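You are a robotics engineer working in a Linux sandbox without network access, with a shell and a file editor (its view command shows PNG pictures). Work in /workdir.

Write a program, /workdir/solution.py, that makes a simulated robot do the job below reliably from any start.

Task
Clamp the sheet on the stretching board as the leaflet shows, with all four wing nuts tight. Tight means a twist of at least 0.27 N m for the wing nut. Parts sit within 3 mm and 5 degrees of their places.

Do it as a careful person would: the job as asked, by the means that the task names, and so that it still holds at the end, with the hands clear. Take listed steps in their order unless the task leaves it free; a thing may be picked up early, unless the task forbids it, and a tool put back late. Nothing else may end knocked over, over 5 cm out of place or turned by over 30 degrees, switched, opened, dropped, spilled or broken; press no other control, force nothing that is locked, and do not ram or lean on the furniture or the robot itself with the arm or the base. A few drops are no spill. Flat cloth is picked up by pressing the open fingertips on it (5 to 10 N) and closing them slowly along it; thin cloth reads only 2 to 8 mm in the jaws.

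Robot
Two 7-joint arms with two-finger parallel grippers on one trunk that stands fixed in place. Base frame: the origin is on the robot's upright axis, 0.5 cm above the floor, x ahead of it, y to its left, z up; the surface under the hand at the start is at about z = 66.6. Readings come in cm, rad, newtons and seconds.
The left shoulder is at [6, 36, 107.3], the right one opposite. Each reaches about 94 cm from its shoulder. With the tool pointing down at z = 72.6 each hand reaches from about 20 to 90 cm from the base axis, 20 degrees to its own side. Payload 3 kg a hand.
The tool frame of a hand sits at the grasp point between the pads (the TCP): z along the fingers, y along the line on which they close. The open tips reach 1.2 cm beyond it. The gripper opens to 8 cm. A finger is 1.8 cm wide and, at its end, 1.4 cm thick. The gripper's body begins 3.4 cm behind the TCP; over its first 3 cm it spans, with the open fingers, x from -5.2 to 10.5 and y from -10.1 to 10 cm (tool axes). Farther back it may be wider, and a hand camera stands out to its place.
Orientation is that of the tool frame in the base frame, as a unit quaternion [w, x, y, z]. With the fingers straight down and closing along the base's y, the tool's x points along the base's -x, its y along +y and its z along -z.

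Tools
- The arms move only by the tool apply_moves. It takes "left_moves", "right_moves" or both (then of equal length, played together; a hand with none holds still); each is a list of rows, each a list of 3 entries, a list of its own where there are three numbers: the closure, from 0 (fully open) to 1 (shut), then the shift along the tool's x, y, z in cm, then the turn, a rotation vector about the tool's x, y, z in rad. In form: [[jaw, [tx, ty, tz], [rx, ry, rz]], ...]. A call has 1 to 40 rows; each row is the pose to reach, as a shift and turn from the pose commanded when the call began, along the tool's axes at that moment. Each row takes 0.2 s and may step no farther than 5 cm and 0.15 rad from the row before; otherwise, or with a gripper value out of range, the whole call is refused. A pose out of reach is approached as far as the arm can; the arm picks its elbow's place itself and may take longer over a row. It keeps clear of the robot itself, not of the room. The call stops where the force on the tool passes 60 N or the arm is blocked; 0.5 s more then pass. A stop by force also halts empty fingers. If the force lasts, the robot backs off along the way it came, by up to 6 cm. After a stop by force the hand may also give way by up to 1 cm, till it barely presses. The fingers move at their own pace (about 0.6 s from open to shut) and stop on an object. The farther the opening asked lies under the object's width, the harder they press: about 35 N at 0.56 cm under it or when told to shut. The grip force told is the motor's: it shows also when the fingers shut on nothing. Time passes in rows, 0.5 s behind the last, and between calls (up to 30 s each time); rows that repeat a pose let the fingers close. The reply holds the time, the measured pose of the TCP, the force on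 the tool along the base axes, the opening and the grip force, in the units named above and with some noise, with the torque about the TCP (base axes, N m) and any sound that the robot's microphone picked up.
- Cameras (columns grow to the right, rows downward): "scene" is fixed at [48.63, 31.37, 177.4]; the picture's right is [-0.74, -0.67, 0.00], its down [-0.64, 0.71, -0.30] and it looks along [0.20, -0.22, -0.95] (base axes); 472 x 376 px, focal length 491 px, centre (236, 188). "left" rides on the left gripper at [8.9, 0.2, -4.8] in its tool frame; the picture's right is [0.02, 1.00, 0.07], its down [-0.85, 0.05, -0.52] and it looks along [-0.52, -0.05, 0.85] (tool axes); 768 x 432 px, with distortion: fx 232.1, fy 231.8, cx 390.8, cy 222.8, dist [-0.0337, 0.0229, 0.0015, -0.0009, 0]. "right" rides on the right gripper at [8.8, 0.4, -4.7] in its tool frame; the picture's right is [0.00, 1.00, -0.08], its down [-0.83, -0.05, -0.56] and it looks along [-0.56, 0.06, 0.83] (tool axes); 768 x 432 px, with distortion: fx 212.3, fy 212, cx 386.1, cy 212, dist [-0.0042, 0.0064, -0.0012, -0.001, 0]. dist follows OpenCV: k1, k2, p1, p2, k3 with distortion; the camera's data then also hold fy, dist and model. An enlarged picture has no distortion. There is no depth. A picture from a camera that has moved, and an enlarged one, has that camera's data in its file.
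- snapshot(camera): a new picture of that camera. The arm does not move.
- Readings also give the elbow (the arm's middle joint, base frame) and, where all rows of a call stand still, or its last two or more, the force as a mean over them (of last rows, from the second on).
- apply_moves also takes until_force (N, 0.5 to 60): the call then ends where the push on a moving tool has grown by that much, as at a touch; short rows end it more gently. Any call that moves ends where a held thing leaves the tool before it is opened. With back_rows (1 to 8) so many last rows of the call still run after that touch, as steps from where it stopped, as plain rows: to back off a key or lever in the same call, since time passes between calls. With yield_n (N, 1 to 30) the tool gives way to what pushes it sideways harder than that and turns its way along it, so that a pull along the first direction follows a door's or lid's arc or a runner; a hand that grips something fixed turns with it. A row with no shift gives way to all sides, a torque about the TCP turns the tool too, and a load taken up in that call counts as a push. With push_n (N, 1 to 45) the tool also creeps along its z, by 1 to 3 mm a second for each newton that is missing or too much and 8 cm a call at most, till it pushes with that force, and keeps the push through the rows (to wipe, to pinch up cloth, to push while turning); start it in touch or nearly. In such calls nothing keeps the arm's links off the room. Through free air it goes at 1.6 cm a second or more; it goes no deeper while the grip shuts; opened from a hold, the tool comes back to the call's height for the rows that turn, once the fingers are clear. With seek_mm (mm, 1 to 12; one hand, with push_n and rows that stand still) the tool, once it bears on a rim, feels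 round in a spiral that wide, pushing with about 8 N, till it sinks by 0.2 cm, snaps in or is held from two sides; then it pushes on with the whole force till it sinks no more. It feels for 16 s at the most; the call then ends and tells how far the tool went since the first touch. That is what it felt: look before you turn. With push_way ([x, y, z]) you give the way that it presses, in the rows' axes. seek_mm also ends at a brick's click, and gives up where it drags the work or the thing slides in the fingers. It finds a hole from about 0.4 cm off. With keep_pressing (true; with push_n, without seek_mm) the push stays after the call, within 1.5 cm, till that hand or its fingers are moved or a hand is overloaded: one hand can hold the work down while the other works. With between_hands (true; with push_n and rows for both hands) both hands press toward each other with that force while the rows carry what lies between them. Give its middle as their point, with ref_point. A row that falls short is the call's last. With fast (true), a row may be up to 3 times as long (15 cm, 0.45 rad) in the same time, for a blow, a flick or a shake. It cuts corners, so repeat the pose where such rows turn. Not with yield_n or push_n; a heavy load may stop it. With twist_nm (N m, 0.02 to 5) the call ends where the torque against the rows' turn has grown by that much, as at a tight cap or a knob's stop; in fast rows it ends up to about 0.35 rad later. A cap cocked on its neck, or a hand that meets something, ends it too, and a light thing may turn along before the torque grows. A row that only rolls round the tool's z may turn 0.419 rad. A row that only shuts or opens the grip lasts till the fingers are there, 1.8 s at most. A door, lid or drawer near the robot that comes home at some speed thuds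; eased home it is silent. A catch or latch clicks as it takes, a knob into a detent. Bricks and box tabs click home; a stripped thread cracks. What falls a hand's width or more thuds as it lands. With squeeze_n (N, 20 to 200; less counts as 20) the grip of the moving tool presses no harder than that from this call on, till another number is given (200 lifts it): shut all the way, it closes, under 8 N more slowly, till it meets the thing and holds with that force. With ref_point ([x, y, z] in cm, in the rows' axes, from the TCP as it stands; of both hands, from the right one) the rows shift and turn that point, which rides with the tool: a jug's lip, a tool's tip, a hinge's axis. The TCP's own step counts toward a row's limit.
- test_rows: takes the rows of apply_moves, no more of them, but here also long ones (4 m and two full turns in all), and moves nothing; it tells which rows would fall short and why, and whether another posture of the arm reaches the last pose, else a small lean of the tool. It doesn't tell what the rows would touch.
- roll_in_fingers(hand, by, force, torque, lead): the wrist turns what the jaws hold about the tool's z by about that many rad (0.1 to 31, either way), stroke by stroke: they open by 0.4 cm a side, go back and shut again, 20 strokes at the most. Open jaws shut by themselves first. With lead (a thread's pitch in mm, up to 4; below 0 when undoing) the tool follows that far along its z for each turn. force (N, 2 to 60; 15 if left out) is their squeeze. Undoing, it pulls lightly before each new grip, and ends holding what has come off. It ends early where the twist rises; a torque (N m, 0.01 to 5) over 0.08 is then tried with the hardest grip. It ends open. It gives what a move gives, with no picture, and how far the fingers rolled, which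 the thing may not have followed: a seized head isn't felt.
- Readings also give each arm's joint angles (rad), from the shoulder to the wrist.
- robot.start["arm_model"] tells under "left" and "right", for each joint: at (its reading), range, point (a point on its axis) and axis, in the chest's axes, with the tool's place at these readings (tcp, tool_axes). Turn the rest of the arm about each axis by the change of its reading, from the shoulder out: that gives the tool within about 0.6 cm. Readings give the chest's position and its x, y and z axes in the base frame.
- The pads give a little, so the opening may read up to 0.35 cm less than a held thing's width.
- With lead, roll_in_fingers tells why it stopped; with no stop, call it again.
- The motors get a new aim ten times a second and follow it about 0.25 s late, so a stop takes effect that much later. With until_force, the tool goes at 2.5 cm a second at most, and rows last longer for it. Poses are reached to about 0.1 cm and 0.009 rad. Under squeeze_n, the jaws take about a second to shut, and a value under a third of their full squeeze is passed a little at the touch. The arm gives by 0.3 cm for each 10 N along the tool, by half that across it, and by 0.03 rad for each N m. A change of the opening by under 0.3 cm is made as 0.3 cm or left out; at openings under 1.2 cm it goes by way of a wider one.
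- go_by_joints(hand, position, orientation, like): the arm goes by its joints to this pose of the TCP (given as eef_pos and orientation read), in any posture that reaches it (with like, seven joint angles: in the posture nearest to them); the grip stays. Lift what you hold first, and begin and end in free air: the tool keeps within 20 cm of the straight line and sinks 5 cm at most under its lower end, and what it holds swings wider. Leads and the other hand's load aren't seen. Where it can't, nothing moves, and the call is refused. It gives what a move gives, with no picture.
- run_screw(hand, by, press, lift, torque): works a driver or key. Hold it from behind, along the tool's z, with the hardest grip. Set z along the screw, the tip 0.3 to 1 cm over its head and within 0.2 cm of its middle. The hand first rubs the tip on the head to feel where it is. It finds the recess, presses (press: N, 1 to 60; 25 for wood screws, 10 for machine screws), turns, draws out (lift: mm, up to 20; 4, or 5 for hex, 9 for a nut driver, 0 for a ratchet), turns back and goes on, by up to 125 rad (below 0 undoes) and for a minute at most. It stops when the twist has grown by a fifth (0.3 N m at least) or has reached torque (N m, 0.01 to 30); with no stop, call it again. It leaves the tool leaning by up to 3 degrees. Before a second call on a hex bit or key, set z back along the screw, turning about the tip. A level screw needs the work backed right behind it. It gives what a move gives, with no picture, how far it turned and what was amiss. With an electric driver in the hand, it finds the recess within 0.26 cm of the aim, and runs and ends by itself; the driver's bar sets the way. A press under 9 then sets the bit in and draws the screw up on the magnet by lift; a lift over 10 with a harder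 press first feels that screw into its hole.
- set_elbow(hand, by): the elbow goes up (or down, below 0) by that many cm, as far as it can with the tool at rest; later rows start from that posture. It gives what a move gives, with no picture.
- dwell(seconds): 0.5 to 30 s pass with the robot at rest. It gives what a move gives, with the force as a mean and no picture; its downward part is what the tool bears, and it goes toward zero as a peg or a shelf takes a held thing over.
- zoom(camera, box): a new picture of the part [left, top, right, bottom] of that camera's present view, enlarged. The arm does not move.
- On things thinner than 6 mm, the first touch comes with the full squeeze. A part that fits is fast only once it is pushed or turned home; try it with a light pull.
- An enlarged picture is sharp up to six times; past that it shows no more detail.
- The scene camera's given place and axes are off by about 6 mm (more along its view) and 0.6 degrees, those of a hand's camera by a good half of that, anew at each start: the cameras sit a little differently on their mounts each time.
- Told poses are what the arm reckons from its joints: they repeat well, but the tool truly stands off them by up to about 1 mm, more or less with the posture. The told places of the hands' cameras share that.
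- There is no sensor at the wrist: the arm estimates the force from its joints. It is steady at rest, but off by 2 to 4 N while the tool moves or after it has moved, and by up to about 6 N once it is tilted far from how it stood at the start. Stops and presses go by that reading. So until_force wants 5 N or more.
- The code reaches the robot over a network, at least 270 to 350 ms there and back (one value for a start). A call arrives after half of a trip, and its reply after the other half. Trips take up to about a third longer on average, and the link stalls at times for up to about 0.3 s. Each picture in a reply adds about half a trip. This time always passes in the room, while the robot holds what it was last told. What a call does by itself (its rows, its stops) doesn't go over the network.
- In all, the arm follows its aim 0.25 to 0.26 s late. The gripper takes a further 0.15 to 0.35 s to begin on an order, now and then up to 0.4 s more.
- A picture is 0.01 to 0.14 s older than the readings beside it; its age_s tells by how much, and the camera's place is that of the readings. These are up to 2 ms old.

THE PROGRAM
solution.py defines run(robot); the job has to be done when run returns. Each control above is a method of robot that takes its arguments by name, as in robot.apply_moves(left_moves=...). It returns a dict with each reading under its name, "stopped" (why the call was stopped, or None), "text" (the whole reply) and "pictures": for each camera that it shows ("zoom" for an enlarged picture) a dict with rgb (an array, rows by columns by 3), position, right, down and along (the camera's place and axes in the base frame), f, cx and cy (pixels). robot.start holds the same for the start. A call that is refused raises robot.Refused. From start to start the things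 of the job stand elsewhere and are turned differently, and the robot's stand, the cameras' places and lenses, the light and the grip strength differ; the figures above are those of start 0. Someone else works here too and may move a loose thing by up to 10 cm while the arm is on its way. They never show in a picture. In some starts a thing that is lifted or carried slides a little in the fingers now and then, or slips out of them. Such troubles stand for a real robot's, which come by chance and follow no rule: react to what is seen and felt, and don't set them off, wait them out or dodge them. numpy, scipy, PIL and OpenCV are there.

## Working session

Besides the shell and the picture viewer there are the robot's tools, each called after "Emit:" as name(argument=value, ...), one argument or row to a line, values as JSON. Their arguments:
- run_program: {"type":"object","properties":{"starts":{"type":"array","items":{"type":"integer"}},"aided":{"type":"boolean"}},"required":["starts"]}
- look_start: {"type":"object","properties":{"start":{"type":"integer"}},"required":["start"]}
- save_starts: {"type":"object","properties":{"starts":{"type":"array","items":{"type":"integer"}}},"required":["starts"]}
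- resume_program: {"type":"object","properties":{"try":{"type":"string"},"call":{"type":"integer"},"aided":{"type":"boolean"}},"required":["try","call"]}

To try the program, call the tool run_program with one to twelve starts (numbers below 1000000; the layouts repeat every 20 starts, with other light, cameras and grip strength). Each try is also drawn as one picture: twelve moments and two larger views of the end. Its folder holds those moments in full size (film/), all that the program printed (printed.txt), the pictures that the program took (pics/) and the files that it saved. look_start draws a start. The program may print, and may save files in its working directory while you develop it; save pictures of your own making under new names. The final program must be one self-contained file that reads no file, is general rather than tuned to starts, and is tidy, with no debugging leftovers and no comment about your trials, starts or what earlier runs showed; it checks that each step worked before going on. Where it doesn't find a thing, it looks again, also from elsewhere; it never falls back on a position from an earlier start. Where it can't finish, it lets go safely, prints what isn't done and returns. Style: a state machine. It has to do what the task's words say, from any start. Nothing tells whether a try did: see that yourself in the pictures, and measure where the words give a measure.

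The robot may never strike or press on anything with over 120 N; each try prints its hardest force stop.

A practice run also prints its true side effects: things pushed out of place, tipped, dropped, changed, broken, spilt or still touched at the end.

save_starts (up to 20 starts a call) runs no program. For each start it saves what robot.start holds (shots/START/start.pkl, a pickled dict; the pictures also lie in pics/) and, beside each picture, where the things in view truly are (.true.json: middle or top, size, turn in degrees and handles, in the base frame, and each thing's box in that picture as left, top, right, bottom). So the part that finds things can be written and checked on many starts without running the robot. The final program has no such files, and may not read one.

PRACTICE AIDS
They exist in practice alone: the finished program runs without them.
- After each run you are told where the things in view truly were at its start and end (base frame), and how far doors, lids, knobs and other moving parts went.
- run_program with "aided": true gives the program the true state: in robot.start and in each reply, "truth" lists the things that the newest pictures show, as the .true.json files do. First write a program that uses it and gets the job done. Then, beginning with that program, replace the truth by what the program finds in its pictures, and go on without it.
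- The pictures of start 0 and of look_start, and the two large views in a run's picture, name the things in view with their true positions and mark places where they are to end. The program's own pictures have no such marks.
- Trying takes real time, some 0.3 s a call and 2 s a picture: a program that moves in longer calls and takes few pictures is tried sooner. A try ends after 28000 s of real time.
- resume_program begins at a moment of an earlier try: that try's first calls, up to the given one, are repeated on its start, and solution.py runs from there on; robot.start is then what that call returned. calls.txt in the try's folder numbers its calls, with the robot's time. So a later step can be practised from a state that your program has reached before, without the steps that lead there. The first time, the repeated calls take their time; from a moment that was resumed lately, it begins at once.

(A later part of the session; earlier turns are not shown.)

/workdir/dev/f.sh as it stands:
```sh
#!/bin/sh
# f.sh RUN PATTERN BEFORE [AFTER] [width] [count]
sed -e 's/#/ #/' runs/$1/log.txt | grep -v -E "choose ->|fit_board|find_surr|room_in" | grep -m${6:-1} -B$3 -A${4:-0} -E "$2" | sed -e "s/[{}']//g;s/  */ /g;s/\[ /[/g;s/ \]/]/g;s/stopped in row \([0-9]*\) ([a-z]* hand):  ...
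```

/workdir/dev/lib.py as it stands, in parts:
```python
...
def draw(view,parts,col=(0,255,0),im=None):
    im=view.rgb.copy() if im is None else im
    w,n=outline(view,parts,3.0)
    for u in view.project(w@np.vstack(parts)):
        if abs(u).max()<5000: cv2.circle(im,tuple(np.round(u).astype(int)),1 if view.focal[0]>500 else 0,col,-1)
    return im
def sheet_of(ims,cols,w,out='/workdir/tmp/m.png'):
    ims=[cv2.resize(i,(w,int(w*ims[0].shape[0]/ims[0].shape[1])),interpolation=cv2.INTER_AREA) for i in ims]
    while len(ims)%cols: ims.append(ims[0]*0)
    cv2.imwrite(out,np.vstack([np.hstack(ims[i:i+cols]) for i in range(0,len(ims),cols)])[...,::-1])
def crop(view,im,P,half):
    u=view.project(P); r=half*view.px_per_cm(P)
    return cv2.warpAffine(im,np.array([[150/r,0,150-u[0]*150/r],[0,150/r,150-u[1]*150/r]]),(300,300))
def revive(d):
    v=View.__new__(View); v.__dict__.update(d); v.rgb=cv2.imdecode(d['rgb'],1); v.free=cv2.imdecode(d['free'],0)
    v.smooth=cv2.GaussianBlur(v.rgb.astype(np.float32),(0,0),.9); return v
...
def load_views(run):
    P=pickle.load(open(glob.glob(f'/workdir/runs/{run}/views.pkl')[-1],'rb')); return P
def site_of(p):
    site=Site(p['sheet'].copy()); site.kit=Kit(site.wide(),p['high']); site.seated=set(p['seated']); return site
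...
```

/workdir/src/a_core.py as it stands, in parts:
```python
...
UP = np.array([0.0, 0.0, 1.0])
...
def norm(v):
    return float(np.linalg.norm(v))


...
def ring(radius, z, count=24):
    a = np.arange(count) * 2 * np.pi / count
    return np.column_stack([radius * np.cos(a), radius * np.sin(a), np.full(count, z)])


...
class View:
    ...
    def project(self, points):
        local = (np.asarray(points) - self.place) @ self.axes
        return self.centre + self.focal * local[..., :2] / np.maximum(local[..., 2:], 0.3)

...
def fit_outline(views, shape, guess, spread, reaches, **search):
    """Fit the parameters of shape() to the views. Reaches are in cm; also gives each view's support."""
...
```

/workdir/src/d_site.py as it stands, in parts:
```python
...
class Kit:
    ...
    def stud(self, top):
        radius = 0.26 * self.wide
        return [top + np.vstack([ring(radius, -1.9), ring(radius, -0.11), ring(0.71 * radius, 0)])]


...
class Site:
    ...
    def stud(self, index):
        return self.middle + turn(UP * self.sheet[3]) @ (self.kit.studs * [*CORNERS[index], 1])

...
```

```bash
cd /workdir && cat src/a_core.py
```

```text
import itertools
from collections import namedtuple

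import cv2
import numpy as np
from scipy.optimize import least_squares
from scipy.spatial.transform import Rotation

# ------------------------------------------------------------------ geometry

HANDS = ("left", "right")
SIDE = {"left": 1, "right": -1}
OTHER = {"left": "right", "right": "left"}
UP = np.array([0.0, 0.0, 1.0])
STILL = np.zeros(3)
FINGERS_DOWN = np.diag([-1.0, 1.0, -1.0])
TIP = 1.2  # how far the fingertips reach beyond the TCP
WRIST = 20.7  # how far the wrist lies behind it


def norm(v):
    return float(np.linalg.norm(v))


def unit(v):
    return np.asarray(v, float) / max(norm(v), 1e-9)


def flat(v):
    return np.array([v[0], v[1], 0.0])


def at_height(p, z):
    return np.array([p[0], p[1], z], float)


def heading(angle):
    return np.array([np.cos(angle), np.sin(angle), 0.0])


def bearing(v):
    return float(np.arctan2(v[1], v[0]))


def wrap(angle, period=2 * np.pi):
    return (angle + period / 2) % period - period / 2


def turn(vector):
    return cv2.Rodrigues(np.asarray(vector, float))[0]


def turn_vector(matrix):
    return Rotation.from_matrix(matrix).as_rotvec()


def tool_axes(yaw, pitch=0.0, roll=0.0):
    """Fingers down, the camera looking along yaw; a positive pitch raises the camera."""
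    return turn(UP * yaw) @ FINGERS_DOWN @ turn([roll, pitch, 0.0])


def box(xs, ys, zs):
    return np.array(list(itertools.product(xs, ys, zs)), float)


def ring(radius, z, count=24):
    a = np.arange(count) * 2 * np.pi / count
    return np.column_stack([radius * np.cos(a), radius * np.sin(a), np.full(count, z)])


def placed(parts, origin, axes):
    return [origin + part @ axes.T for part in parts]


def meeting_point(rays):
    """The point nearest to all (origin, direction) rays, and its largest miss."""
    across = [np.eye(3) - np.outer(d, d) for _, d in rays]
    point = np.linalg.lstsq(sum(across), sum(a @ o for a, (o, _) in zip(across, rays)), rcond=None)[0]
    return point, max(norm(a @ (point - o)) for a, (o, _) in zip(across, rays))


# ------------------------------------------------------------------ pictures

GLARE = 235  # a picture shows little where all its colours are brighter than this


class View:
    """A picture as a pinhole view. `fix` corrects the told camera pose, in the camera's axes."""

    def __init__(self, picture, fix=np.zeros(6)):
        self.rgb = np.ascontiguousarray(picture["rgb"], np.uint8)
        self.size = np.array(self.rgb.shape[1::-1])
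        self.focal = np.array([picture["f"], picture.get("fy", picture["f"])], float)
        self.centre = np.array([picture["cx"], picture["cy"]]) - 0.5
        self.free = np.ones(self.rgb.shape[:2], np.uint8)
        if picture.get("dist") is not None:
            k = np.array([[self.focal[0], 0, self.centre[0]], [0, self.focal[1], self.centre[1]], [0, 0, 1]])
            maps = cv2.initUndistortRectifyMap(
                k, np.asarray(picture["dist"], float), None, k, tuple(self.size), cv2.CV_32FC1)
            self.rgb = cv2.remap(self.rgb, *maps, cv2.INTER_CUBIC, borderMode=cv2.BORDER_REPLICATE)
            self.free = cv2.remap(self.free, *maps, cv2.INTER_NEAREST)
        self.smooth = cv2.GaussianBlur(self.rgb.astype(np.float32), (0, 0), 0.9)
        self.told_place = np.array(picture["position"], float)
        self.told_axes = Rotation.from_matrix(
            np.column_stack([picture[name] for name in ("right", "down", "along")])).as_matrix()
        self.correct(fix)

    def correct(self, fix):
        self.place = self.told_place + self.told_axes @ fix[:3]
        self.axes = self.told_axes @ turn(fix[3:])

    def depth(self, points):
        return (np.asarray(points) - self.place) @ self.axes[:, 2]

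    def project(self, points):
        local = (np.asarray(points) - self.place) @ self.axes
        return self.centre + self.focal * local[..., :2] / np.maximum(local[..., 2:], 0.3)

    def ray(self, pixels):
        xy = (np.asarray(pixels, float) - self.centre) / self.focal
        d = xy @ self.axes[:, :2].T + self.axes[:, 2]
        return d / np.linalg.norm(d, axis=-1, keepdims=True)

    def on_level(self, pixels, z):
        d = self.ray(pixels)
        return self.place + d * (z - self.place[2]) / np.minimum(d[..., 2:], -0.02)

    def px_per_cm(self, point):
        return self.focal[0] / max(float(self.depth(point)), 1.0)

    def shows(self, points):
        """Which of the points lie in the picture and are not masked."""
        seen = sample(self.free, self.project(points), cv2.INTER_NEAREST, cv2.BORDER_CONSTANT)
        return (seen > 0) & (self.depth(points) > 0.5)

    def cover(self, parts, grow=0):
        """The mask of the pixels that the convex parts cover."""
        mask = np.zeros(self.free.shape, np.uint8)
        for part in parts:
            hull = cv2.convexHull(np.round(np.clip(self.project(part), -2e4, 2e4)).astype(np.int32))
            cv2.fillConvexPoly(mask, hull, 1)
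            if grow:
                cv2.polylines(mask, [hull], True, 1, 2 * int(grow))
        return mask

    def mask_out(self, parts):
        self.free = self.free & (1 - self.cover(parts))


def sample(image, pixels, how=cv2.INTER_LINEAR, border=cv2.BORDER_REPLICATE):
    pixels = np.asarray(pixels, np.float32)
    grid = pixels.reshape(-1, pixels.shape[-2] if pixels.ndim > 1 else 1, 2)
    return cv2.remap(image, grid, None, how, borderMode=border).reshape(pixels.shape[:-1] + image.shape[2:])


def warmth(rgb):
    return np.log((rgb[..., 0] + 6.0) / (rgb[..., 2] + 6.0))


def redness(rgb):
    return np.log((rgb[..., 0] + 6.0) / (rgb[..., 1] + 6.0))


def contrast(a, b):
    """How unlike two colours are; a change of tint counts more than one of shade."""
    mean = 0.5 * (a + b) + 8.0
    level = np.linalg.norm(mean, axis=-1, keepdims=True)
    step = (b - a) / level
    shade = np.sum(step * mean / level, axis=-1) ** 2
    return np.sqrt(shade + 9.0 * np.maximum(np.sum(step * step, axis=-1) - shade, 0.0))


def to_warmer(inner, outer):
    return contrast(inner, outer) * (warmth(outer) > warmth(inner))


def to_brighter(inner, outer):
    return np.maximum((outer - inner).mean(axis=-1), 0.0) / 100.0


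def outline(view, parts, spacing):
    """Points along the outline of a union of convex parts: vertex weights and outward normals."""
    starts = np.cumsum([0] + [len(part) for part in parts])
    vertices = np.vstack(parts)
    pixels, depth = view.project(vertices), np.maximum(view.depth(vertices), 0.3)
    hulls = []
    for first, last in zip(starts, starts[1:]):
        a = first + cv2.convexHull(pixels[first:last].astype(np.float32), returnPoints=False).ravel()
        b = np.roll(a, -1)
        step = pixels[b] - pixels[a]
        length = np.linalg.norm(step, axis=1) + 1e-9
        hulls.append((a, b, length, np.column_stack([step[:, 1], -step[:, 0]]) / length[:, None]))
    all_weights, all_normals = [], []
    for a, b, length, normal in hulls:
        ends = np.cumsum(length)
        along = np.arange(spacing / 2, ends[-1], max(spacing, ends[-1] / 600))
        edge = np.searchsorted(ends, along)
        share = 1 - (ends[edge] - along) / length[edge]
        share = share * depth[a[edge]] / (share * depth[a[edge]] + (1 - share) * depth[b[edge]])
        weights = np.zeros((len(edge), len(vertices)))
        weights[np.arange(len(edge)), a[edge]] = 1 - share
        weights[np.arange(len(edge)), b[edge]] += share
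        spots = view.project(weights @ vertices)
        keep = np.ones(len(edge), bool)
        for other, _, _, other_normal in hulls:
            if other is not a:
                keep &= (spots @ other_normal.T - np.sum(pixels[other] * other_normal, axis=1)).max(axis=1) > 0.3
        all_weights.append(weights[keep])
        all_normals.append(normal[edge][keep])
    return np.vstack(all_weights), np.vstack(all_normals)


class Edges:
    """The picture's edges found within `reach` pixels of a model's outline.

    The outline of something `pale` may be lost in glare; such stretches don't count against it.
    """

    def __init__(self, view, parts, reach, strength=contrast, wanted=None, pale=False):
        weights, normals = outline(view, parts, 4.0)
        points = weights @ np.vstack(parts)
        keep = view.shows(points) if len(points) else np.zeros(0, bool)
        if wanted is not None:
            keep &= wanted(points)
        self.view, self.tried = view, int(keep.sum())
        self.weights, self.normals, self.found = weights[keep], normals[keep], view.project(points[keep])
        if self.tried:
            self._search(reach, strength, pale)

    def _search(self, reach, strength, pale):
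        steps = np.arange(-np.ceil(reach) - 1.5, np.ceil(reach) + 1.6, 0.5)
        lines = self.found[:, None] + self.normals[:, None] * steps[:, None]
        sideways = self.normals[:, None, ::-1] * [1.4, -1.4]
        colour = sum(sample(self.view.smooth, lines + k * sideways) for k in (-1, 0, 1)) / 3
        free = sample(self.view.free, lines, cv2.INTER_NEAREST, cv2.BORDER_CONSTANT)
        power = strength(colour[:, :-4], colour[:, 4:]) * free[:, :-4] * free[:, 4:]
        before, here, after, steps = power[:, :-2], power[:, 1:-1], power[:, 2:], steps[3:-3]
        peaks = here * (here >= before) * (here > after) * (here > 0.04)
        rows, best = np.arange(len(here)), np.argmax(peaks * np.exp(-(steps / reach) ** 2), axis=1)
        before, here, after = before[rows, best], here[rows, best], after[rows, best]
        offset = steps[best] + 0.25 * (after - before) / np.maximum(2 * here - before - after, 1e-6)
        good = peaks[rows, best] > 0
        self.tried -= pale * min(np.sum(~good & (colour.min(axis=(1, 2)) > GLARE)), 0.6 * self.tried)
        self.found = (self.found + self.normals * offset[:, None])[good]
        self.weights, self.normals = self.weights[good], self.normals[good]

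    def misses(self, parts):
        return np.sum((self.view.project(self.weights @ np.vstack(parts)) - self.found) * self.normals, axis=1)

    def support(self, parts, within=1.5):
        return float(np.sum(np.abs(self.misses(parts)) < within)) / max(self.tried, 8)


def robust_fit(misses, start, prior, spread, scale):
    """Parameters near `prior` that make most of the misses small."""
    def residuals(x):
        m = misses(prior + x * spread)
        return np.concatenate([np.sign(m) * np.sqrt(np.log1p((m / scale) ** 2)), x])
    return prior + spread * least_squares(residuals, (start - prior) / spread, method="lm", max_nfev=25 * len(prior),
                                          xtol=1e-4, ftol=1e-4).x


def fit_outline(views, shape, guess, spread, reaches, **search):
    """Fit the parameters of shape() to the views. Reaches are in cm; also gives each view's support."""
    guess, spread = np.array(guess, float), np.array(spread, float)
    x = guess
    for reach in reaches:
        parts = shape(x)
        reach_px = [max(2.5, reach * view.px_per_cm(parts[0].mean(axis=0))) for view in views]
        edges = [Edges(view, parts, px, **search) for view, px in zip(views, reach_px)]

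        def misses(y):
            moved = shape(y)
            return np.concatenate([e.misses(moved) for e in edges])
        x = robust_fit(misses, x, guess, spread, max(0.7, 0.25 * np.mean(reach_px)))
    return x, [e.support(shape(x), 0.6 * px) for e, px in zip(edges, reach_px)]
```

```bash
cd /workdir && cat > tmp/u1.py <<'E'
exec(open('/workdir/dev/lib.py').read())
P=load_views('029_start146')
Q=[p for p in P if 'measure_stud' in p['by']]
ims=[]
for a,b in zip(Q[::2],Q[1::2]):
    site=site_of(a); views=[revive(a['view']),revive(b['view'])]
    i=min(range(4),key=lambda i:norm(views[0].project(site.stud(i))-views[0].size/2))
    guess=site.stud(i); bare = site.kit.studs[2] - sum(i in seat[1:] for seat in site.seated) * site.kit.bar_height / 2
    top, support = fit_outline(views, site.kit.stud, guess, [0.3] * 3, (0.35, 0.25, 0.15, 0.06, 0.03),wanted=lambda points: points[:, 2] > guess[2] - min(bare - 0.15, 1.5), pale=True)
    print(a['call'],a['camera'],i,top-guess,np.array(support))
    if 180<a['call']<190 or 260<a['call']<300:
        ims+=[crop(v,draw(v,site.kit.stud(top)),guess-0.4*UP,1.4) for v in views]
sheet_of(ims[:12],4,280)
E
python3 tmp/u1.py
```

```text
31 right 3 [-0.054  0.099 -0.033] [0.733 0.938]
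58 right 3 [-0.065  0.125  0.   ] [0.743 0.973]
62 right 2 [-0.135  0.046  0.019] [1.    0.746]
94 left 0 [0.081 0.034 0.059] [0.985 0.8  ]
98 left 1 [-0.001 -0.037  0.047] [0.731 0.987]
134 right 3 [-0.072  0.125  0.008] [0.761 1.   ]
138 right 2 [-0.152  0.047  0.028] [1.    0.732]
183 left 0 [0.103 0.029 0.074] [0.646 0.531]
187 left 0 [ 0.131 -0.019  0.073] [0.371 0.938]
216 left 0 [0.091 0.035 0.092] [0.662 0.492]
220 left 0 [ 0.087 -0.005  0.037] [0.475 0.81 ]
249 left 0 [0.127 0.016 0.089] [0.646 0.446]
253 left 0 [0.106 0.025 0.106] [0.476 0.924]
290 left 0 [0.091 0.033 0.081] [0.631 0.531]
296 left 0 [0.093 0.057 0.118] [0.661 0.908]
300 left 3 [-0.036  0.133  0.05 ] [0.938 0.556]
338 right 2 [-0.136  0.008  0.025] [0.989 0.515]
342 right 1 [-0.118 -0.234  0.081] [0.966 0.864]
1122 right 2 [-0.143  0.032  0.044] [0.989 0.485]
1126 right 2 [-0.147  0.018 -0.004] [0.864 1.   ]
1130 right 1 [-0.065 -0.105  0.018] [1.    0.976]
```

View /workdir/tmp/m.png

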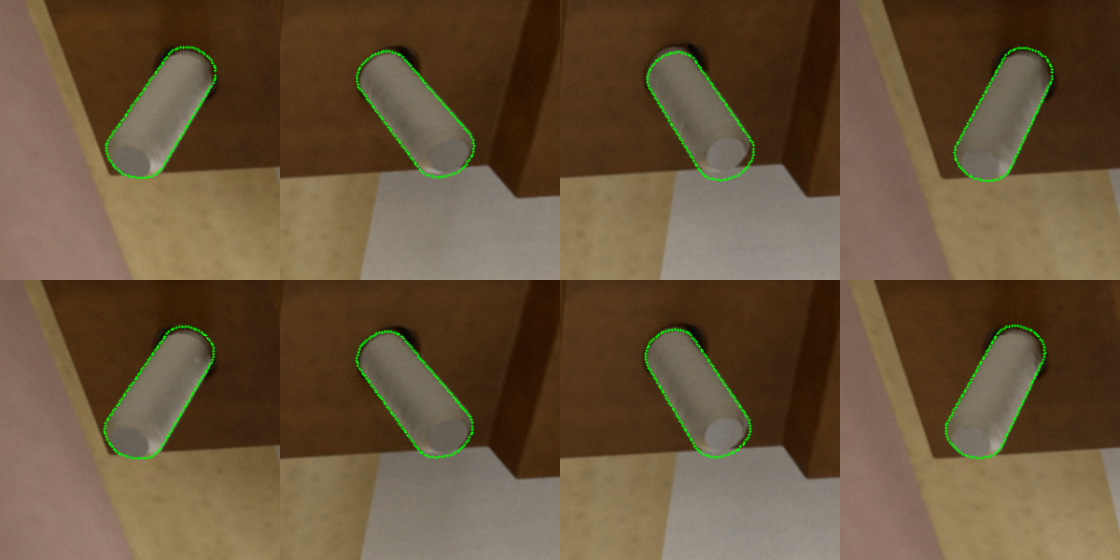

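```bash
cd /workdir && cat src/d_site.py
```

```text
# ------------------------------------------------------------------ the kit, and what is known of the workplace

WING = [(0.49, 0.2), (1.02, 0.45), (1.52, 0.95), (1.63, 1.15), (1.57, 1.55), (1.37, 1.73), (1.02, 1.73), (0.83, 1.6),
        (0.41, 0.74)]  # its profile: distance from the nut's axis, height over the nut's base
PINS = [(-4.85, 5.4, 0), (3.95, 5.4, 0)]  # the pegs in a tray
CORNERS = [(1, 1), (1, -1), (-1, -1), (-1, 1)]
SEATS = [("short", 0, 1), ("short", 2, 3), ("long", 1, 2), ("long", 3, 0)]  # a bar's kind and its two studs

Part = namedtuple("Part", "kind place axes")  # place: the middle of the underside; x along a bar or the wings
Block = namedtuple("Block", "middle axes half")


class Kit:
    """The shapes of the parts; sizes in plan and heights each have their own scale."""

    def __init__(self, wide, high):
        self.wide, self.high = wide, high
        self.scale = np.array([wide, wide, high])
        self.board = self.scale * [26.4, 19.91, 1.75]
        self.studs = self.scale * [11.43, 8.15, 2.33]
        self.tray = self.scale * [28.13, 18.18, 1.146]
        self.tray_floor = 0.516 * high
        self.size = {"short": self.scale * [18.71, 2.42, 1.4], "long": self.scale * [25.28, 2.42, 1.4],
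                     "nut": self.scale * [3.26, 1.3, 1.74]}
        self.bar_width, self.bar_height = self.size["long"][1:]
        self.span = self.size["nut"][0]
        self.lap = {"short": 0.0, "long": self.bar_height / 2}  # how far a bar's thin ends lie over its underside
        self.shapes = {"short": self._bar("short"), "long": self._bar("long"), "nut": self._nut()}

    def _bar(self, kind):
        length, width, height = self.size[kind]
        across, lap = [-width / 2, width / 2], [self.lap[kind], self.lap[kind] + height / 2]
        laps = [box([end * (length / 2 - width - 0.2), end * length / 2], across, lap) for end in (1, -1)]
        return [box([width - length / 2, length / 2 - width], across, [0, height])] + laps

    def _nut(self):
        wings = [np.array([(side * out, y, z) for out, z in WING for y in (-0.125, 0.125)]) for side in (1, -1)]
        return [piece * self.scale for piece in [np.vstack([ring(0.652, 0, 16), ring(0.55, 0.87, 16)])] + wings]

    def shape(self, part):
        return placed(self.shapes[part.kind], part.place, part.axes)

    def middle(self, part):
        return part.place + part.axes[:, 2] * self.size[part.kind][2] / 2

    def block(self, part):
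        return Block(self.middle(part), part.axes, self.size[part.kind] / 2)

    def stud(self, top):
        radius = 0.26 * self.wide
        return [top + np.vstack([ring(radius, -1.9), ring(radius, -0.11), ring(0.71 * radius, 0)])]


def relative(part, place, axes):
    """The part as seen from a tool at that pose."""
    return Part(part.kind, (part.place - place) @ axes, axes.T @ part.axes)


def absolute(held, place, axes):
    return Part(held.kind, place + axes @ held.place, axes @ held.axes)


def slab(x, size, z):
    """The upright block of that size which stands at x = (x, y, yaw) on the level z."""
    return Block(at_height(x, z + size[2] / 2), turn(UP * x[2]), np.asarray(size) / 2)


def lies_over(block, point):
    return bool(np.all(np.abs(flat(point - block.middle) @ block.axes) < block.half))


def corners(block):
    return block.middle + box(*[(-h, h) for h in block.half]) @ block.axes.T


def balls(points, radius):
    return np.column_stack([points, np.full(len(points), radius)])


def finger_balls(width):
    """Balls (x, y, z, radius) in tool axes that stand for the fingers when clearances are judged."""
    tip = box(np.linspace(-0.9, 0.9, 5), width / 2 + np.linspace(0, 1.4, 4), [TIP, 0.4])
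    shank = [(x, width / 2 + y, z) for x in (-1, 0, 1) for y, z in ((1.6, -0.5), (2.0, -1.4), (2.5, -2.4))]
    finger = np.vstack([tip, shank])
    return balls(np.vstack([finger, finger * [1, -1, 1]]), 0.0)


def sweep_balls(width):
    """The room that the fingertips pass through as they close."""
    return balls(box(np.linspace(-0.9, 0.9, 5), np.arange(-width / 2, width / 2, 0.4), [TIP]), 0.0)


BODY_BALLS = np.vstack([
    balls(box([-1.5, 0, 1.5], np.linspace(-9.9, 9.9, 15), [-3.6]), 0.5),  # the gripper's underside
    balls(box([-2.5, 2.5], [-10, 10], [-6]), 0.5),
    balls(box([-4.9], [-2, 0, 2], [-4.8, -7]), 0.5),  # the box on its back
    balls([(x, y, z) for x, z in ((10.3, -3.9), (11.8, -5.6), (8.8, -4.9)) for y in (-2, -0.7, 0.7, 2)], 0.5),  # camera
    balls(box([0], [0], [-14, -21, -28]), 6.0)])  # wrist


def clearance(blocks, shape, poses):
    """For each pose of the tool, the least distance between the balls of the shape and the blocks."""
    points = np.array([place + shape[:, :3] @ axes.T for place, axes in poses])
    gaps = [((np.abs((points - b.middle) @ b.axes) - b.half).max(axis=2) - shape[:, 3]).min(axis=1) for b in blocks]
    return np.min(gaps + [np.full(len(poses), 20.0)], axis=0)


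class Site:
    """Where everything was last seen."""

    def __init__(self, sheet):
        self.sheet = sheet
        self.kit = Kit(self.wide(), self.wide())
        self.trays = []  # (x, y, yaw)
        self.room = 45.0  # from the board's middle to the table's front edge
        self.screens = {}  # the leaflet and any wall, as blocks
        self.loose = []  # parts that are still to be fitted
        self.seated = set()  # seats that hold their bar
        self.capped = set()  # studs that have a nut on them
        self.tight = set()  # studs whose nut is tight

    def wide(self):
        return float(np.sum(self.sheet[4:]) / SHEET.sum())

    @property
    def middle(self):
        return self.sheet[:3]

    @property
    def table(self):
        return self.sheet[2] - self.kit.board[2]

    @property
    def bar_top(self):
        return self.sheet[2] + self.kit.bar_height

    @property
    def ahead(self):
        """The yaw of that axis of the board which points away from the robot."""
        return wrap(self.sheet[3], np.pi / 2)

    def stud(self, index):
        return self.middle + turn(UP * self.sheet[3]) @ (self.kit.studs * [*CORNERS[index], 1])

    def is_on_stud(self, nut, index):
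        return norm(flat(nut.place - self.stud(index))) < 0.9 and nut.axes[2, 2] > 0.95

    def bar_in(self, seat):
        a, b = self.stud(seat[1]), self.stud(seat[2])
        return Part(seat[0], at_height((a + b) / 2, self.sheet[2]), turn(UP * bearing(b - a)))

    def holes_off(self, bar, seat):
        """How far each of the bar's holes is from where it belongs in that seat."""
        wanted = self.bar_in(seat)
        half = flat(self.stud(seat[2]) - wanted.place)
        return [bar.place - wanted.place + end * (norm(half) * bar.axes[:, 0] - half) for end in (-1, 1)]

    def is_threaded(self, bar, seat):
        """Whether both studs of the seat stand through the bar's holes."""
        return bar is not None and all(norm(flat(off)) < 0.7 and abs(off[2]) < 1.15 * self.kit.high
                                       for off in self.holes_off(bar, seat))

    def is_covered(self, index):
        """Whether a loose bar lies at that stud."""
        blocks = [self.kit.block(part) for part in self.loose if part.kind != "nut"]
        return clearance(blocks, balls([STILL], 1.0), [(self.stud(index) - UP, np.eye(3))])[0] < 0

    def is_in_way(self, part, shift):
        """Whether sliding the board by that shift would push the part or hem it in."""
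        board = self.floors()[0]
        now, then = clearance([board], balls([STILL], 0.0), [(part.place - s * shift, np.eye(3)) for s in (0, 1)])
        return then < min(now - 1.0, 6.0) and not lies_over(board, part.place)

    def bars(self):
        return [part for part in self.loose if part.kind != "nut"] + [self.bar_in(seat) for seat in self.seated]

    def nuts(self):
        return [part for part in self.loose if part.kind == "nut"]

    def floors(self):
        trays = [slab(x, [*self.kit.tray[:2], self.kit.tray_floor], self.table) for x in self.trays]
        return [slab(self.sheet[[0, 1, 3]], self.kit.board, self.table)] + trays

    def on_table(self, point, margin=0.0):
        ahead, aside, _ = (point - self.middle) @ turn(UP * self.ahead)
        return -max(self.room + 2, 24) - margin < ahead < 50 and abs(aside) < 66 + margin

    def leaflet_face(self):
        """The printed part of the leaflet, whose drawings must not be taken for parts."""
        leaflet = self.screens.get("leaflet")
        if leaflet is None:
            return []
        return [corners(Block(leaflet.middle + 2.5 * leaflet.axes[:, 2], leaflet.axes, leaflet.half * [0, 1, 1]))]

    def level(self, point):
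        """The height of the table, tray or board at that point."""
        return max([floor.middle[2] + floor.half[2] for floor in self.floors() if lies_over(floor, point)], default=self.table)

    def blocks(self, without=None, above=0.0):
        """What a hand has to keep clear of, leaving out one part and whatever is lower than `above`."""
        kit = self.kit
        found = self.floors() + list(self.screens.values())
        for i in range(4):
            size = [kit.span, kit.span, 3.2 * kit.high] if i in self.capped else [0.6, 0.6, kit.studs[2]]
            found.append(slab(at_height(self.stud(i), 0), size, self.sheet[2]))
        for x, axis, side in itertools.product(self.trays, (0, 1), (1, -1)):
            tray = slab(x, kit.tray, self.table)
            half = np.where(np.arange(3) == axis, 0.25 * kit.wide, tray.half)
            found.append(Block(tray.middle + side * tray.axes @ (tray.half - half), tray.axes, half))
        for x, pin in itertools.product(self.trays, PINS):
            outward = np.sign((x - self.middle) @ heading(x[2] + np.pi / 2))
            spot = x + turn(UP * x[2]) @ (kit.scale * pin * [1, outward, 0])
            found.append(slab(spot, [0.6, 0.6, kit.tray[2]], self.table))
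        found += [kit.block(part) for part in self.bars() + self.nuts() if part is not without]
        return [block for block in found if corners(block)[:, 2].max() > above]

    def replace(self, old, new):
        self.loose = [part for part in self.loose + [new] if part is not old and part is not None]
```

```bash
cd /workdir && cat > tmp/u2.py <<'E'
exec(open('/workdir/dev/lib.py').read())
from multiprocessing import Pool
cv2.setNumThreads(1)
def stud(x): return [x[:3] + np.vstack([ring(x[3], -1.9), ring(x[3], -0.11), ring(0.71 * x[3], 0)])]
def one(run):
    P=load_views(run)
    Q=[p for p in P if 'measure_stud' in p['by']]; out=[]
    for a,b in zip(Q[::2],Q[1::2]):
        site=site_of(a); views=[revive(a['view']),revive(b['view'])]
        i=min(range(4),key=lambda i:norm(views[0].project(site.stud(i))-views[0].size/2))
        guess=site.stud(i); bare = site.kit.studs[2] - sum(i in seat[1:] for seat in site.seated) * site.kit.bar_height / 2
        kw=dict(wanted=lambda points: points[:, 2] > guess[2] - min(bare - 0.15, 1.5), pale=True)
        top, support = fit_outline(views, site.kit.stud, guess, [0.3] * 3, (0.35, 0.25, 0.15, 0.06, 0.03),**kw)
        x, s2 = fit_outline(views, stud, np.r_[guess,0.255*site.kit.wide], [0.3] * 3+[0.004], (0.35, 0.25, 0.15, 0.06, 0.03),**kw)
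        out.append([min(support),min(s2),x[3]/site.kit.wide,*(x[:3]-top)])
    o=np.array(out)
    return '%s n%d old min %.2f med %.2f | new min %.2f med %.2f | r %.3f..%.3f | dxy max %.3f dz mean %.3f max %.3f'%(run,len(o),o[:,0].min(),np.median(o[:,0]),o[:,1].min(),np.median(o[:,1]),o[:,2].min(),o[:,2].max(),abs(o[:,3:5]).max(),o[:,5].mean(),abs(o[:,5]).max())
runs=sorted(r.split('/')[-1] for r in glob.glob('/workdir/runs/02[89]_*'))
print('\n'.join(Pool(6).map(one,runs)))
E
nproc; time python3 tmp/u2.py
```

```text
2multiprocessing.pool.RemoteTraceback: 
"""
Traceback (most recent call last):
  File "/workdir/tmp/u2.py", line 17, in one
    return '%s n%d old min %.2f med %.2f | new min %.2f med %.2f | r %.3f..%.3f | dxy max %.3f dz mean %.3f max %.3f'%(run,len(o),o[:,0].min(),np.median(o[:,0]),o[:,1].min(),np.median(o[:,1]),o[:,2].min(),o[:,2].max(),abs(o[:,3:5]).max(),o[:,5].mean(),abs(o[:,5]).max())
                                                                                                                                  ~^^^^^
IndexError: too many indices for array: array is 1-dimensional, but 2 were indexed
"""

The above exception was the direct cause of the following exception:

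Traceback (most recent call last):
  File "/workdir/tmp/u2.py", line 19, in <module>
    print('\n'.join(Pool(6).map(one,runs)))
                    ~~~~~~~~~~~^^^^^^^^^^
IndexError: too many indices for array: array is 1-dimensional, but 2 were indexed

real	0m8.217s
user	0m15.221s
sys	0m0.584s
```

```bash
cd /workdir && sh dev/f.sh 029_start146 "held thing left" 12 90 210 | grep -v straighten
```

```text
 684.2 #328 touch press_bar 0.80
 692.8 #331 l uf 10 [63.64, 13.44, 77.54] yaw -1.84 F [-1.5, 0.5, 1.5] Mz 0.13 w 0.0 STOP20
 692.8 #331 touch press_bar 0.80
 693.8 #332 press_bar -> choose 
 700.3 #334 bar_grasp -> grasp right [52.43 -16.86 75.34] yaw -0.11 pitch 0.00 open 3.7 cost -0.01 
 715.1 #340 measure_stud -> [74.48 -10.91 77.36] off [-0.15 0. 0.04] kz 1.056
 721.5 #344 measure_stud -> [80.85 12. 77.4] off [-0.12 -0.24 0.08] kz 1.056
 728.0 #346 fit in take shift [0.03 0.13 0.09] turn [-0. -0.01 0.] sup [0.99] TRUE [57.7, -17.4, 74.3] y173.0 t0
 733.7 #348 r uf 7 [52.44, -16.86, 75.4] yaw -0.11 F [3.7, -1.0, -2.4] Mz -0.19 w 3.78 
 733.7 #348 touch take 0.06
 735.3 #349 r squeeze_n: 200 [52.44, -16.87, 75.28] yaw -0.11 F [4.2, -1.0, -1.3] Mz -0.17 w 2.43 
 736.7 #350 r [52.43, -16.81, 78.07] yaw -0.11 F [2.0, -1.0, -0.8] Mz -0.25 w 0.0 stopped in row 4 (right hand): the held thing left the tool
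 736.7 #350 !! fetch_bar stopped in row 4 (right hand): the held thing left the tool
 740.2 #352 recover -> check_bar 
 747.1 #356 bar_on_studs -> None 
 747.1 #356 !! check_bar the bar isnt on its studs
 747.1 #356 recover -> survey 
 786.0 #377 bar_on_studs -> None 
 786.0 #377 survey -> choose 
 786.0 #377 loose [(long, [57.7, -17.5, 73.9]), (nut, [61.0, -35.5, 73.0]), (nut, [75.9, 20.4, 73.0]), (nut, [58.9, 42.3, 73.6]), (nut, [52.2, -34.1, 73.0]), (nut, [82.0, -12.6, 73.0])] table 73.01
 792.7 #379 bar_grasp -> grasp right [57.66 -17.55 75.31] yaw -0.11 pitch 0.00 open 3.7 cost -0.02 
 798.7 #381 fit in take shift [-0.03 0.13 0.03] turn [-0.01 -0.01 0.] sup [1.] TRUE [57.6, -17.4, 74.3] y174.0 t0
 804.3 #383 r uf 7 [57.68, -17.55, 75.3] yaw -0.11 F [0.7, -0.8, -0.6] Mz -0.15 w 3.7 
 804.3 #383 touch take -0.01
 806.0 #384 r squeeze_n: 200 [57.7, -17.56, 75.32] yaw -0.11 F [0.6, 0.9, -0.4] Mz -0.16 w 2.43 
 807.5 #385 relay_bar -> put_down 
 807.5 #386 put_down -> ([69.64 2.93 77.8], yaw 1.30 pitch 0.00) 
 816.3 #389 r uf 6.0 [69.72, 2.98, 77.71] yaw 1.31 F [1.8, -2.3, -1.4] Mz -0.08 w 2.43 
 816.3 #389 touch put_down 0.01
 819.4 #391 put_down -> survey 
 860.8 #412 bar_on_studs -> None 
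 860.8 #412 survey -> choose 
 860.8 #412 loose [(long, [69.9, 2.9, 75.1]), (nut, [59.0, 42.4, 73.6]), (nut, [76.0, 20.4, 73.0]), (nut, [61.3, -35.3, 73.0]), (nut, [52.2, -34.5, 73.0]), (nut, [68.2, -2.8, 74.9]), (nut, [70.9, 6.8, 74.9])] t
 860.8 #412 bar_grasp -> None 
 860.8 #413 bar_grasp -> grasp left [69.94 2.87 76.56] yaw -1.82 pitch 0.00 open 3.7 cost 0.16 
 869.8 #415 fit in take shift [-0.11 0.14 0.22] turn [-0. -0. -0.] sup [0.94] TRUE [69.8, 2.9, 76.3] y-105.0 t0
 875.3 #417 l uf 7 [69.96, 2.85, 76.58] yaw -1.82 F [-1.2, -0.2, 1.1] Mz 0.15 w 3.7 
 875.3 #417 touch take 0.02
 876.9 #418 l squeeze_n: 200 [69.96, 2.86, 76.57] yaw -1.82 F [-1.6, 0.1, 1.3] Mz 0.16 w 2.45 
 878.4 #419 relay_bar -> put_down 
 878.4 #420 put_down -> ([66.96 3.64 77.8], yaw -1.84 pitch -0.02) 
 885.1 #423 l uf 6.0 [66.92, 3.6, 77.8] yaw -1.84 F [0.8, 2.0, 0.8] Mz 0.13 w 2.45 
 885.1 #423 touch put_down 0.10
 888.1 #425 put_down -> survey 
 929.8 #446 bar_on_studs -> None 
 929.8 #446 survey -> choose 
 929.8 #446 loose [(long, [66.9, 3.6, 76.0]), (nut, [52.1, -34.3, 73.0]), (nut, [75.8, 20.4, 73.0]), (nut, [61.2, -35.5, 73.0]), (nut, [63.5, -8.8, 74.9]), (nut, [58.8, 42.3, 73.6]), (nut, [67.2, 5.8, 74.9]), (
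 936.6 #448 bar_grasp -> grasp left [66.88 3.57 77.48] yaw -1.84 pitch 0.00 open 3.7 cost 0.46 
 944.5 #450 fit in take shift [0.04 -0.02 -0.16] turn [0.01 0. 0.] sup [1.] TRUE [66.9, 3.6, 76.7] y-105.0 t2
 949.7 #452 l uf 7 [66.94, 3.62, 77.5] yaw -1.84 F [-2.1, 1.8, 1.2] Mz 0.13 w 3.7 
 949.7 #452 touch take 0.02
 951.1 #453 l squeeze_n: 200 [66.94, 3.62, 77.51] yaw -1.84 F [-2.2, 1.8, 1.3] Mz 0.13 w 2.43 
 952.7 #454 relay_bar -> put_down 
 952.7 #455 put_down -> ([72.52 2.13 77.82], yaw -1.84 pitch 0.04) 
 959.3 #458 l uf 6.0 [72.56, 2.14, 77.74] yaw -1.84 F [-0.5, 2.3, 1.9] Mz 0.1 w 2.43 
 959.3 #458 touch put_down 0.02
 962.5 #460 put_down -> survey 
1003.3 #481 bar_on_studs -> None 
1003.3 #481 survey -> choose 
1003.3 #481 loose [(long, [72.5, 2.1, 75.6]), (nut, [75.8, 20.4, 73.0]), (nut, [61.0, -35.5, 73.0]), (nut, [73.4, 5.5, 74.9]), (nut, [59.0, 42.3, 73.6]), (nut, [71.0, -4.2, 74.9]), (nut, [52.6, -34.0, 73.0]), (
1010.2 #483 bar_grasp -> grasp left [72.52 2.05 77.07] yaw -1.83 pitch 0.00 open 3.7 cost 0.16 
1017.8 #485 fit in take shift [-0. -0.05 -0.12] turn [0. 0. 0.] sup [1.] TRUE [72.5, 2.1, 76.3] y-105.0 t0
1023.2 #487 l uf 7 [72.44, 2.0, 77.04] yaw -1.83 F [0.1, 1.3, 2.5] Mz 0.13 w 3.7 
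1023.2 #487 touch take -0.03
1025.3 #488 l squeeze_n: 200 [72.43, 2.01, 77.05] yaw -1.83 F [0.1, 1.5, 2.4] Mz 0.14 w 2.43 
1026.9 #489 relay_bar -> put_down 
1026.9 #490 put_down -> ([66.89 3.58 77.77], yaw -1.84 pitch -0.00) 
1033.5 #493 l uf 6.0 [66.9, 3.58, 77.69] yaw -1.84 F [-1.2, 0.9, 3.9] Mz 0.13 w 2.43 
1033.5 #493 touch put_down 0.02
1036.6 #495 put_down -> survey 
1078.3 #516 bar_on_studs -> None 
1078.3 #516 survey -> choose 
1078.3 #516 loose [(long, [67.1, 3.7, 75.2]), (nut, [52.2, -34.3, 73.0]), (nut, [58.8, 42.3, 73.6]), (nut, [75.9, 20.4, 73.0]), (nut, [61.1, -35.1, 73.0]), (nut, [64.2, -8.6, 74.9]), (nut, [68.3, 8.4, 74.9]), (
1078.3 #516 bar_grasp -> None 
1085.0 #518 bar_grasp -> grasp left [67.05 3.73 76.7] yaw -1.83 pitch 0.00 open 3.7 cost 0.16 
1092.8 #520 fit in take shift [-0.05 0.1 0.12] turn [-0.01 -0. -0.] sup [0.96] TRUE [67.0, 3.7, 76.3] y-106.0 t0
1098.0 #522 l uf 7 [67.09, 3.75, 76.69] yaw -1.83 F [-0.5, 1.7, 0.6] Mz 0.16 w 3.7 
1098.0 #522 touch take -0.01
1099.7 #523 l squeeze_n: 200 [67.09, 3.72, 76.71] yaw -1.83 F [-0.9, 1.8, 1.8] Mz 0.12 w 2.45 
1101.1 #524 relay_bar -> put_down 
1101.1 #525 put_down -> ([72.48 2.14 77.8], yaw -1.84 pitch -0.02) 
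1107.9 #528 l uf 6.0 [72.49, 2.05, 77.65] yaw -1.84 F [-0.2, 1.8, 0.3] Mz 0.1 w 2.45 
1107.9 #528 touch put_down -0.05
1110.8 #530 put_down -> survey 
1152.7 #551 bar_on_studs -> None 
1152.7 #551 survey -> choose 
1152.7 #551 loose [(long, [72.3, 2.1, 75.9]), (nut, [72.8, 5.2, 74.9]), (nut, [75.9, 20.4, 73.0]), (nut, [61.1, -35.3, 73.0]), (nut, [41.3, -1.6, 73.0]), (nut, [52.1, -34.3, 73.0]), (nut, [58.8, 42.3, 73.6]), (
1159.4 #553 bar_grasp -> grasp left [72.35 2.11 77.35] yaw -1.85 pitch 0.00 open 3.7 cost 0.17 
1167.2 #555 fit in take shift [0.11 -0.08 -0.38] turn [0. 0.01 0.] sup [1.] TRUE [72.4, 2.1, 76.3] y-106.0 t0
1173.0 #557 l uf 7 [72.34, 2.03, 77.29] yaw -1.85 F [-0.1, -0.1, 1.5] Mz 0.13 w 3.7 
1173.0 #557 touch take -0.06
```

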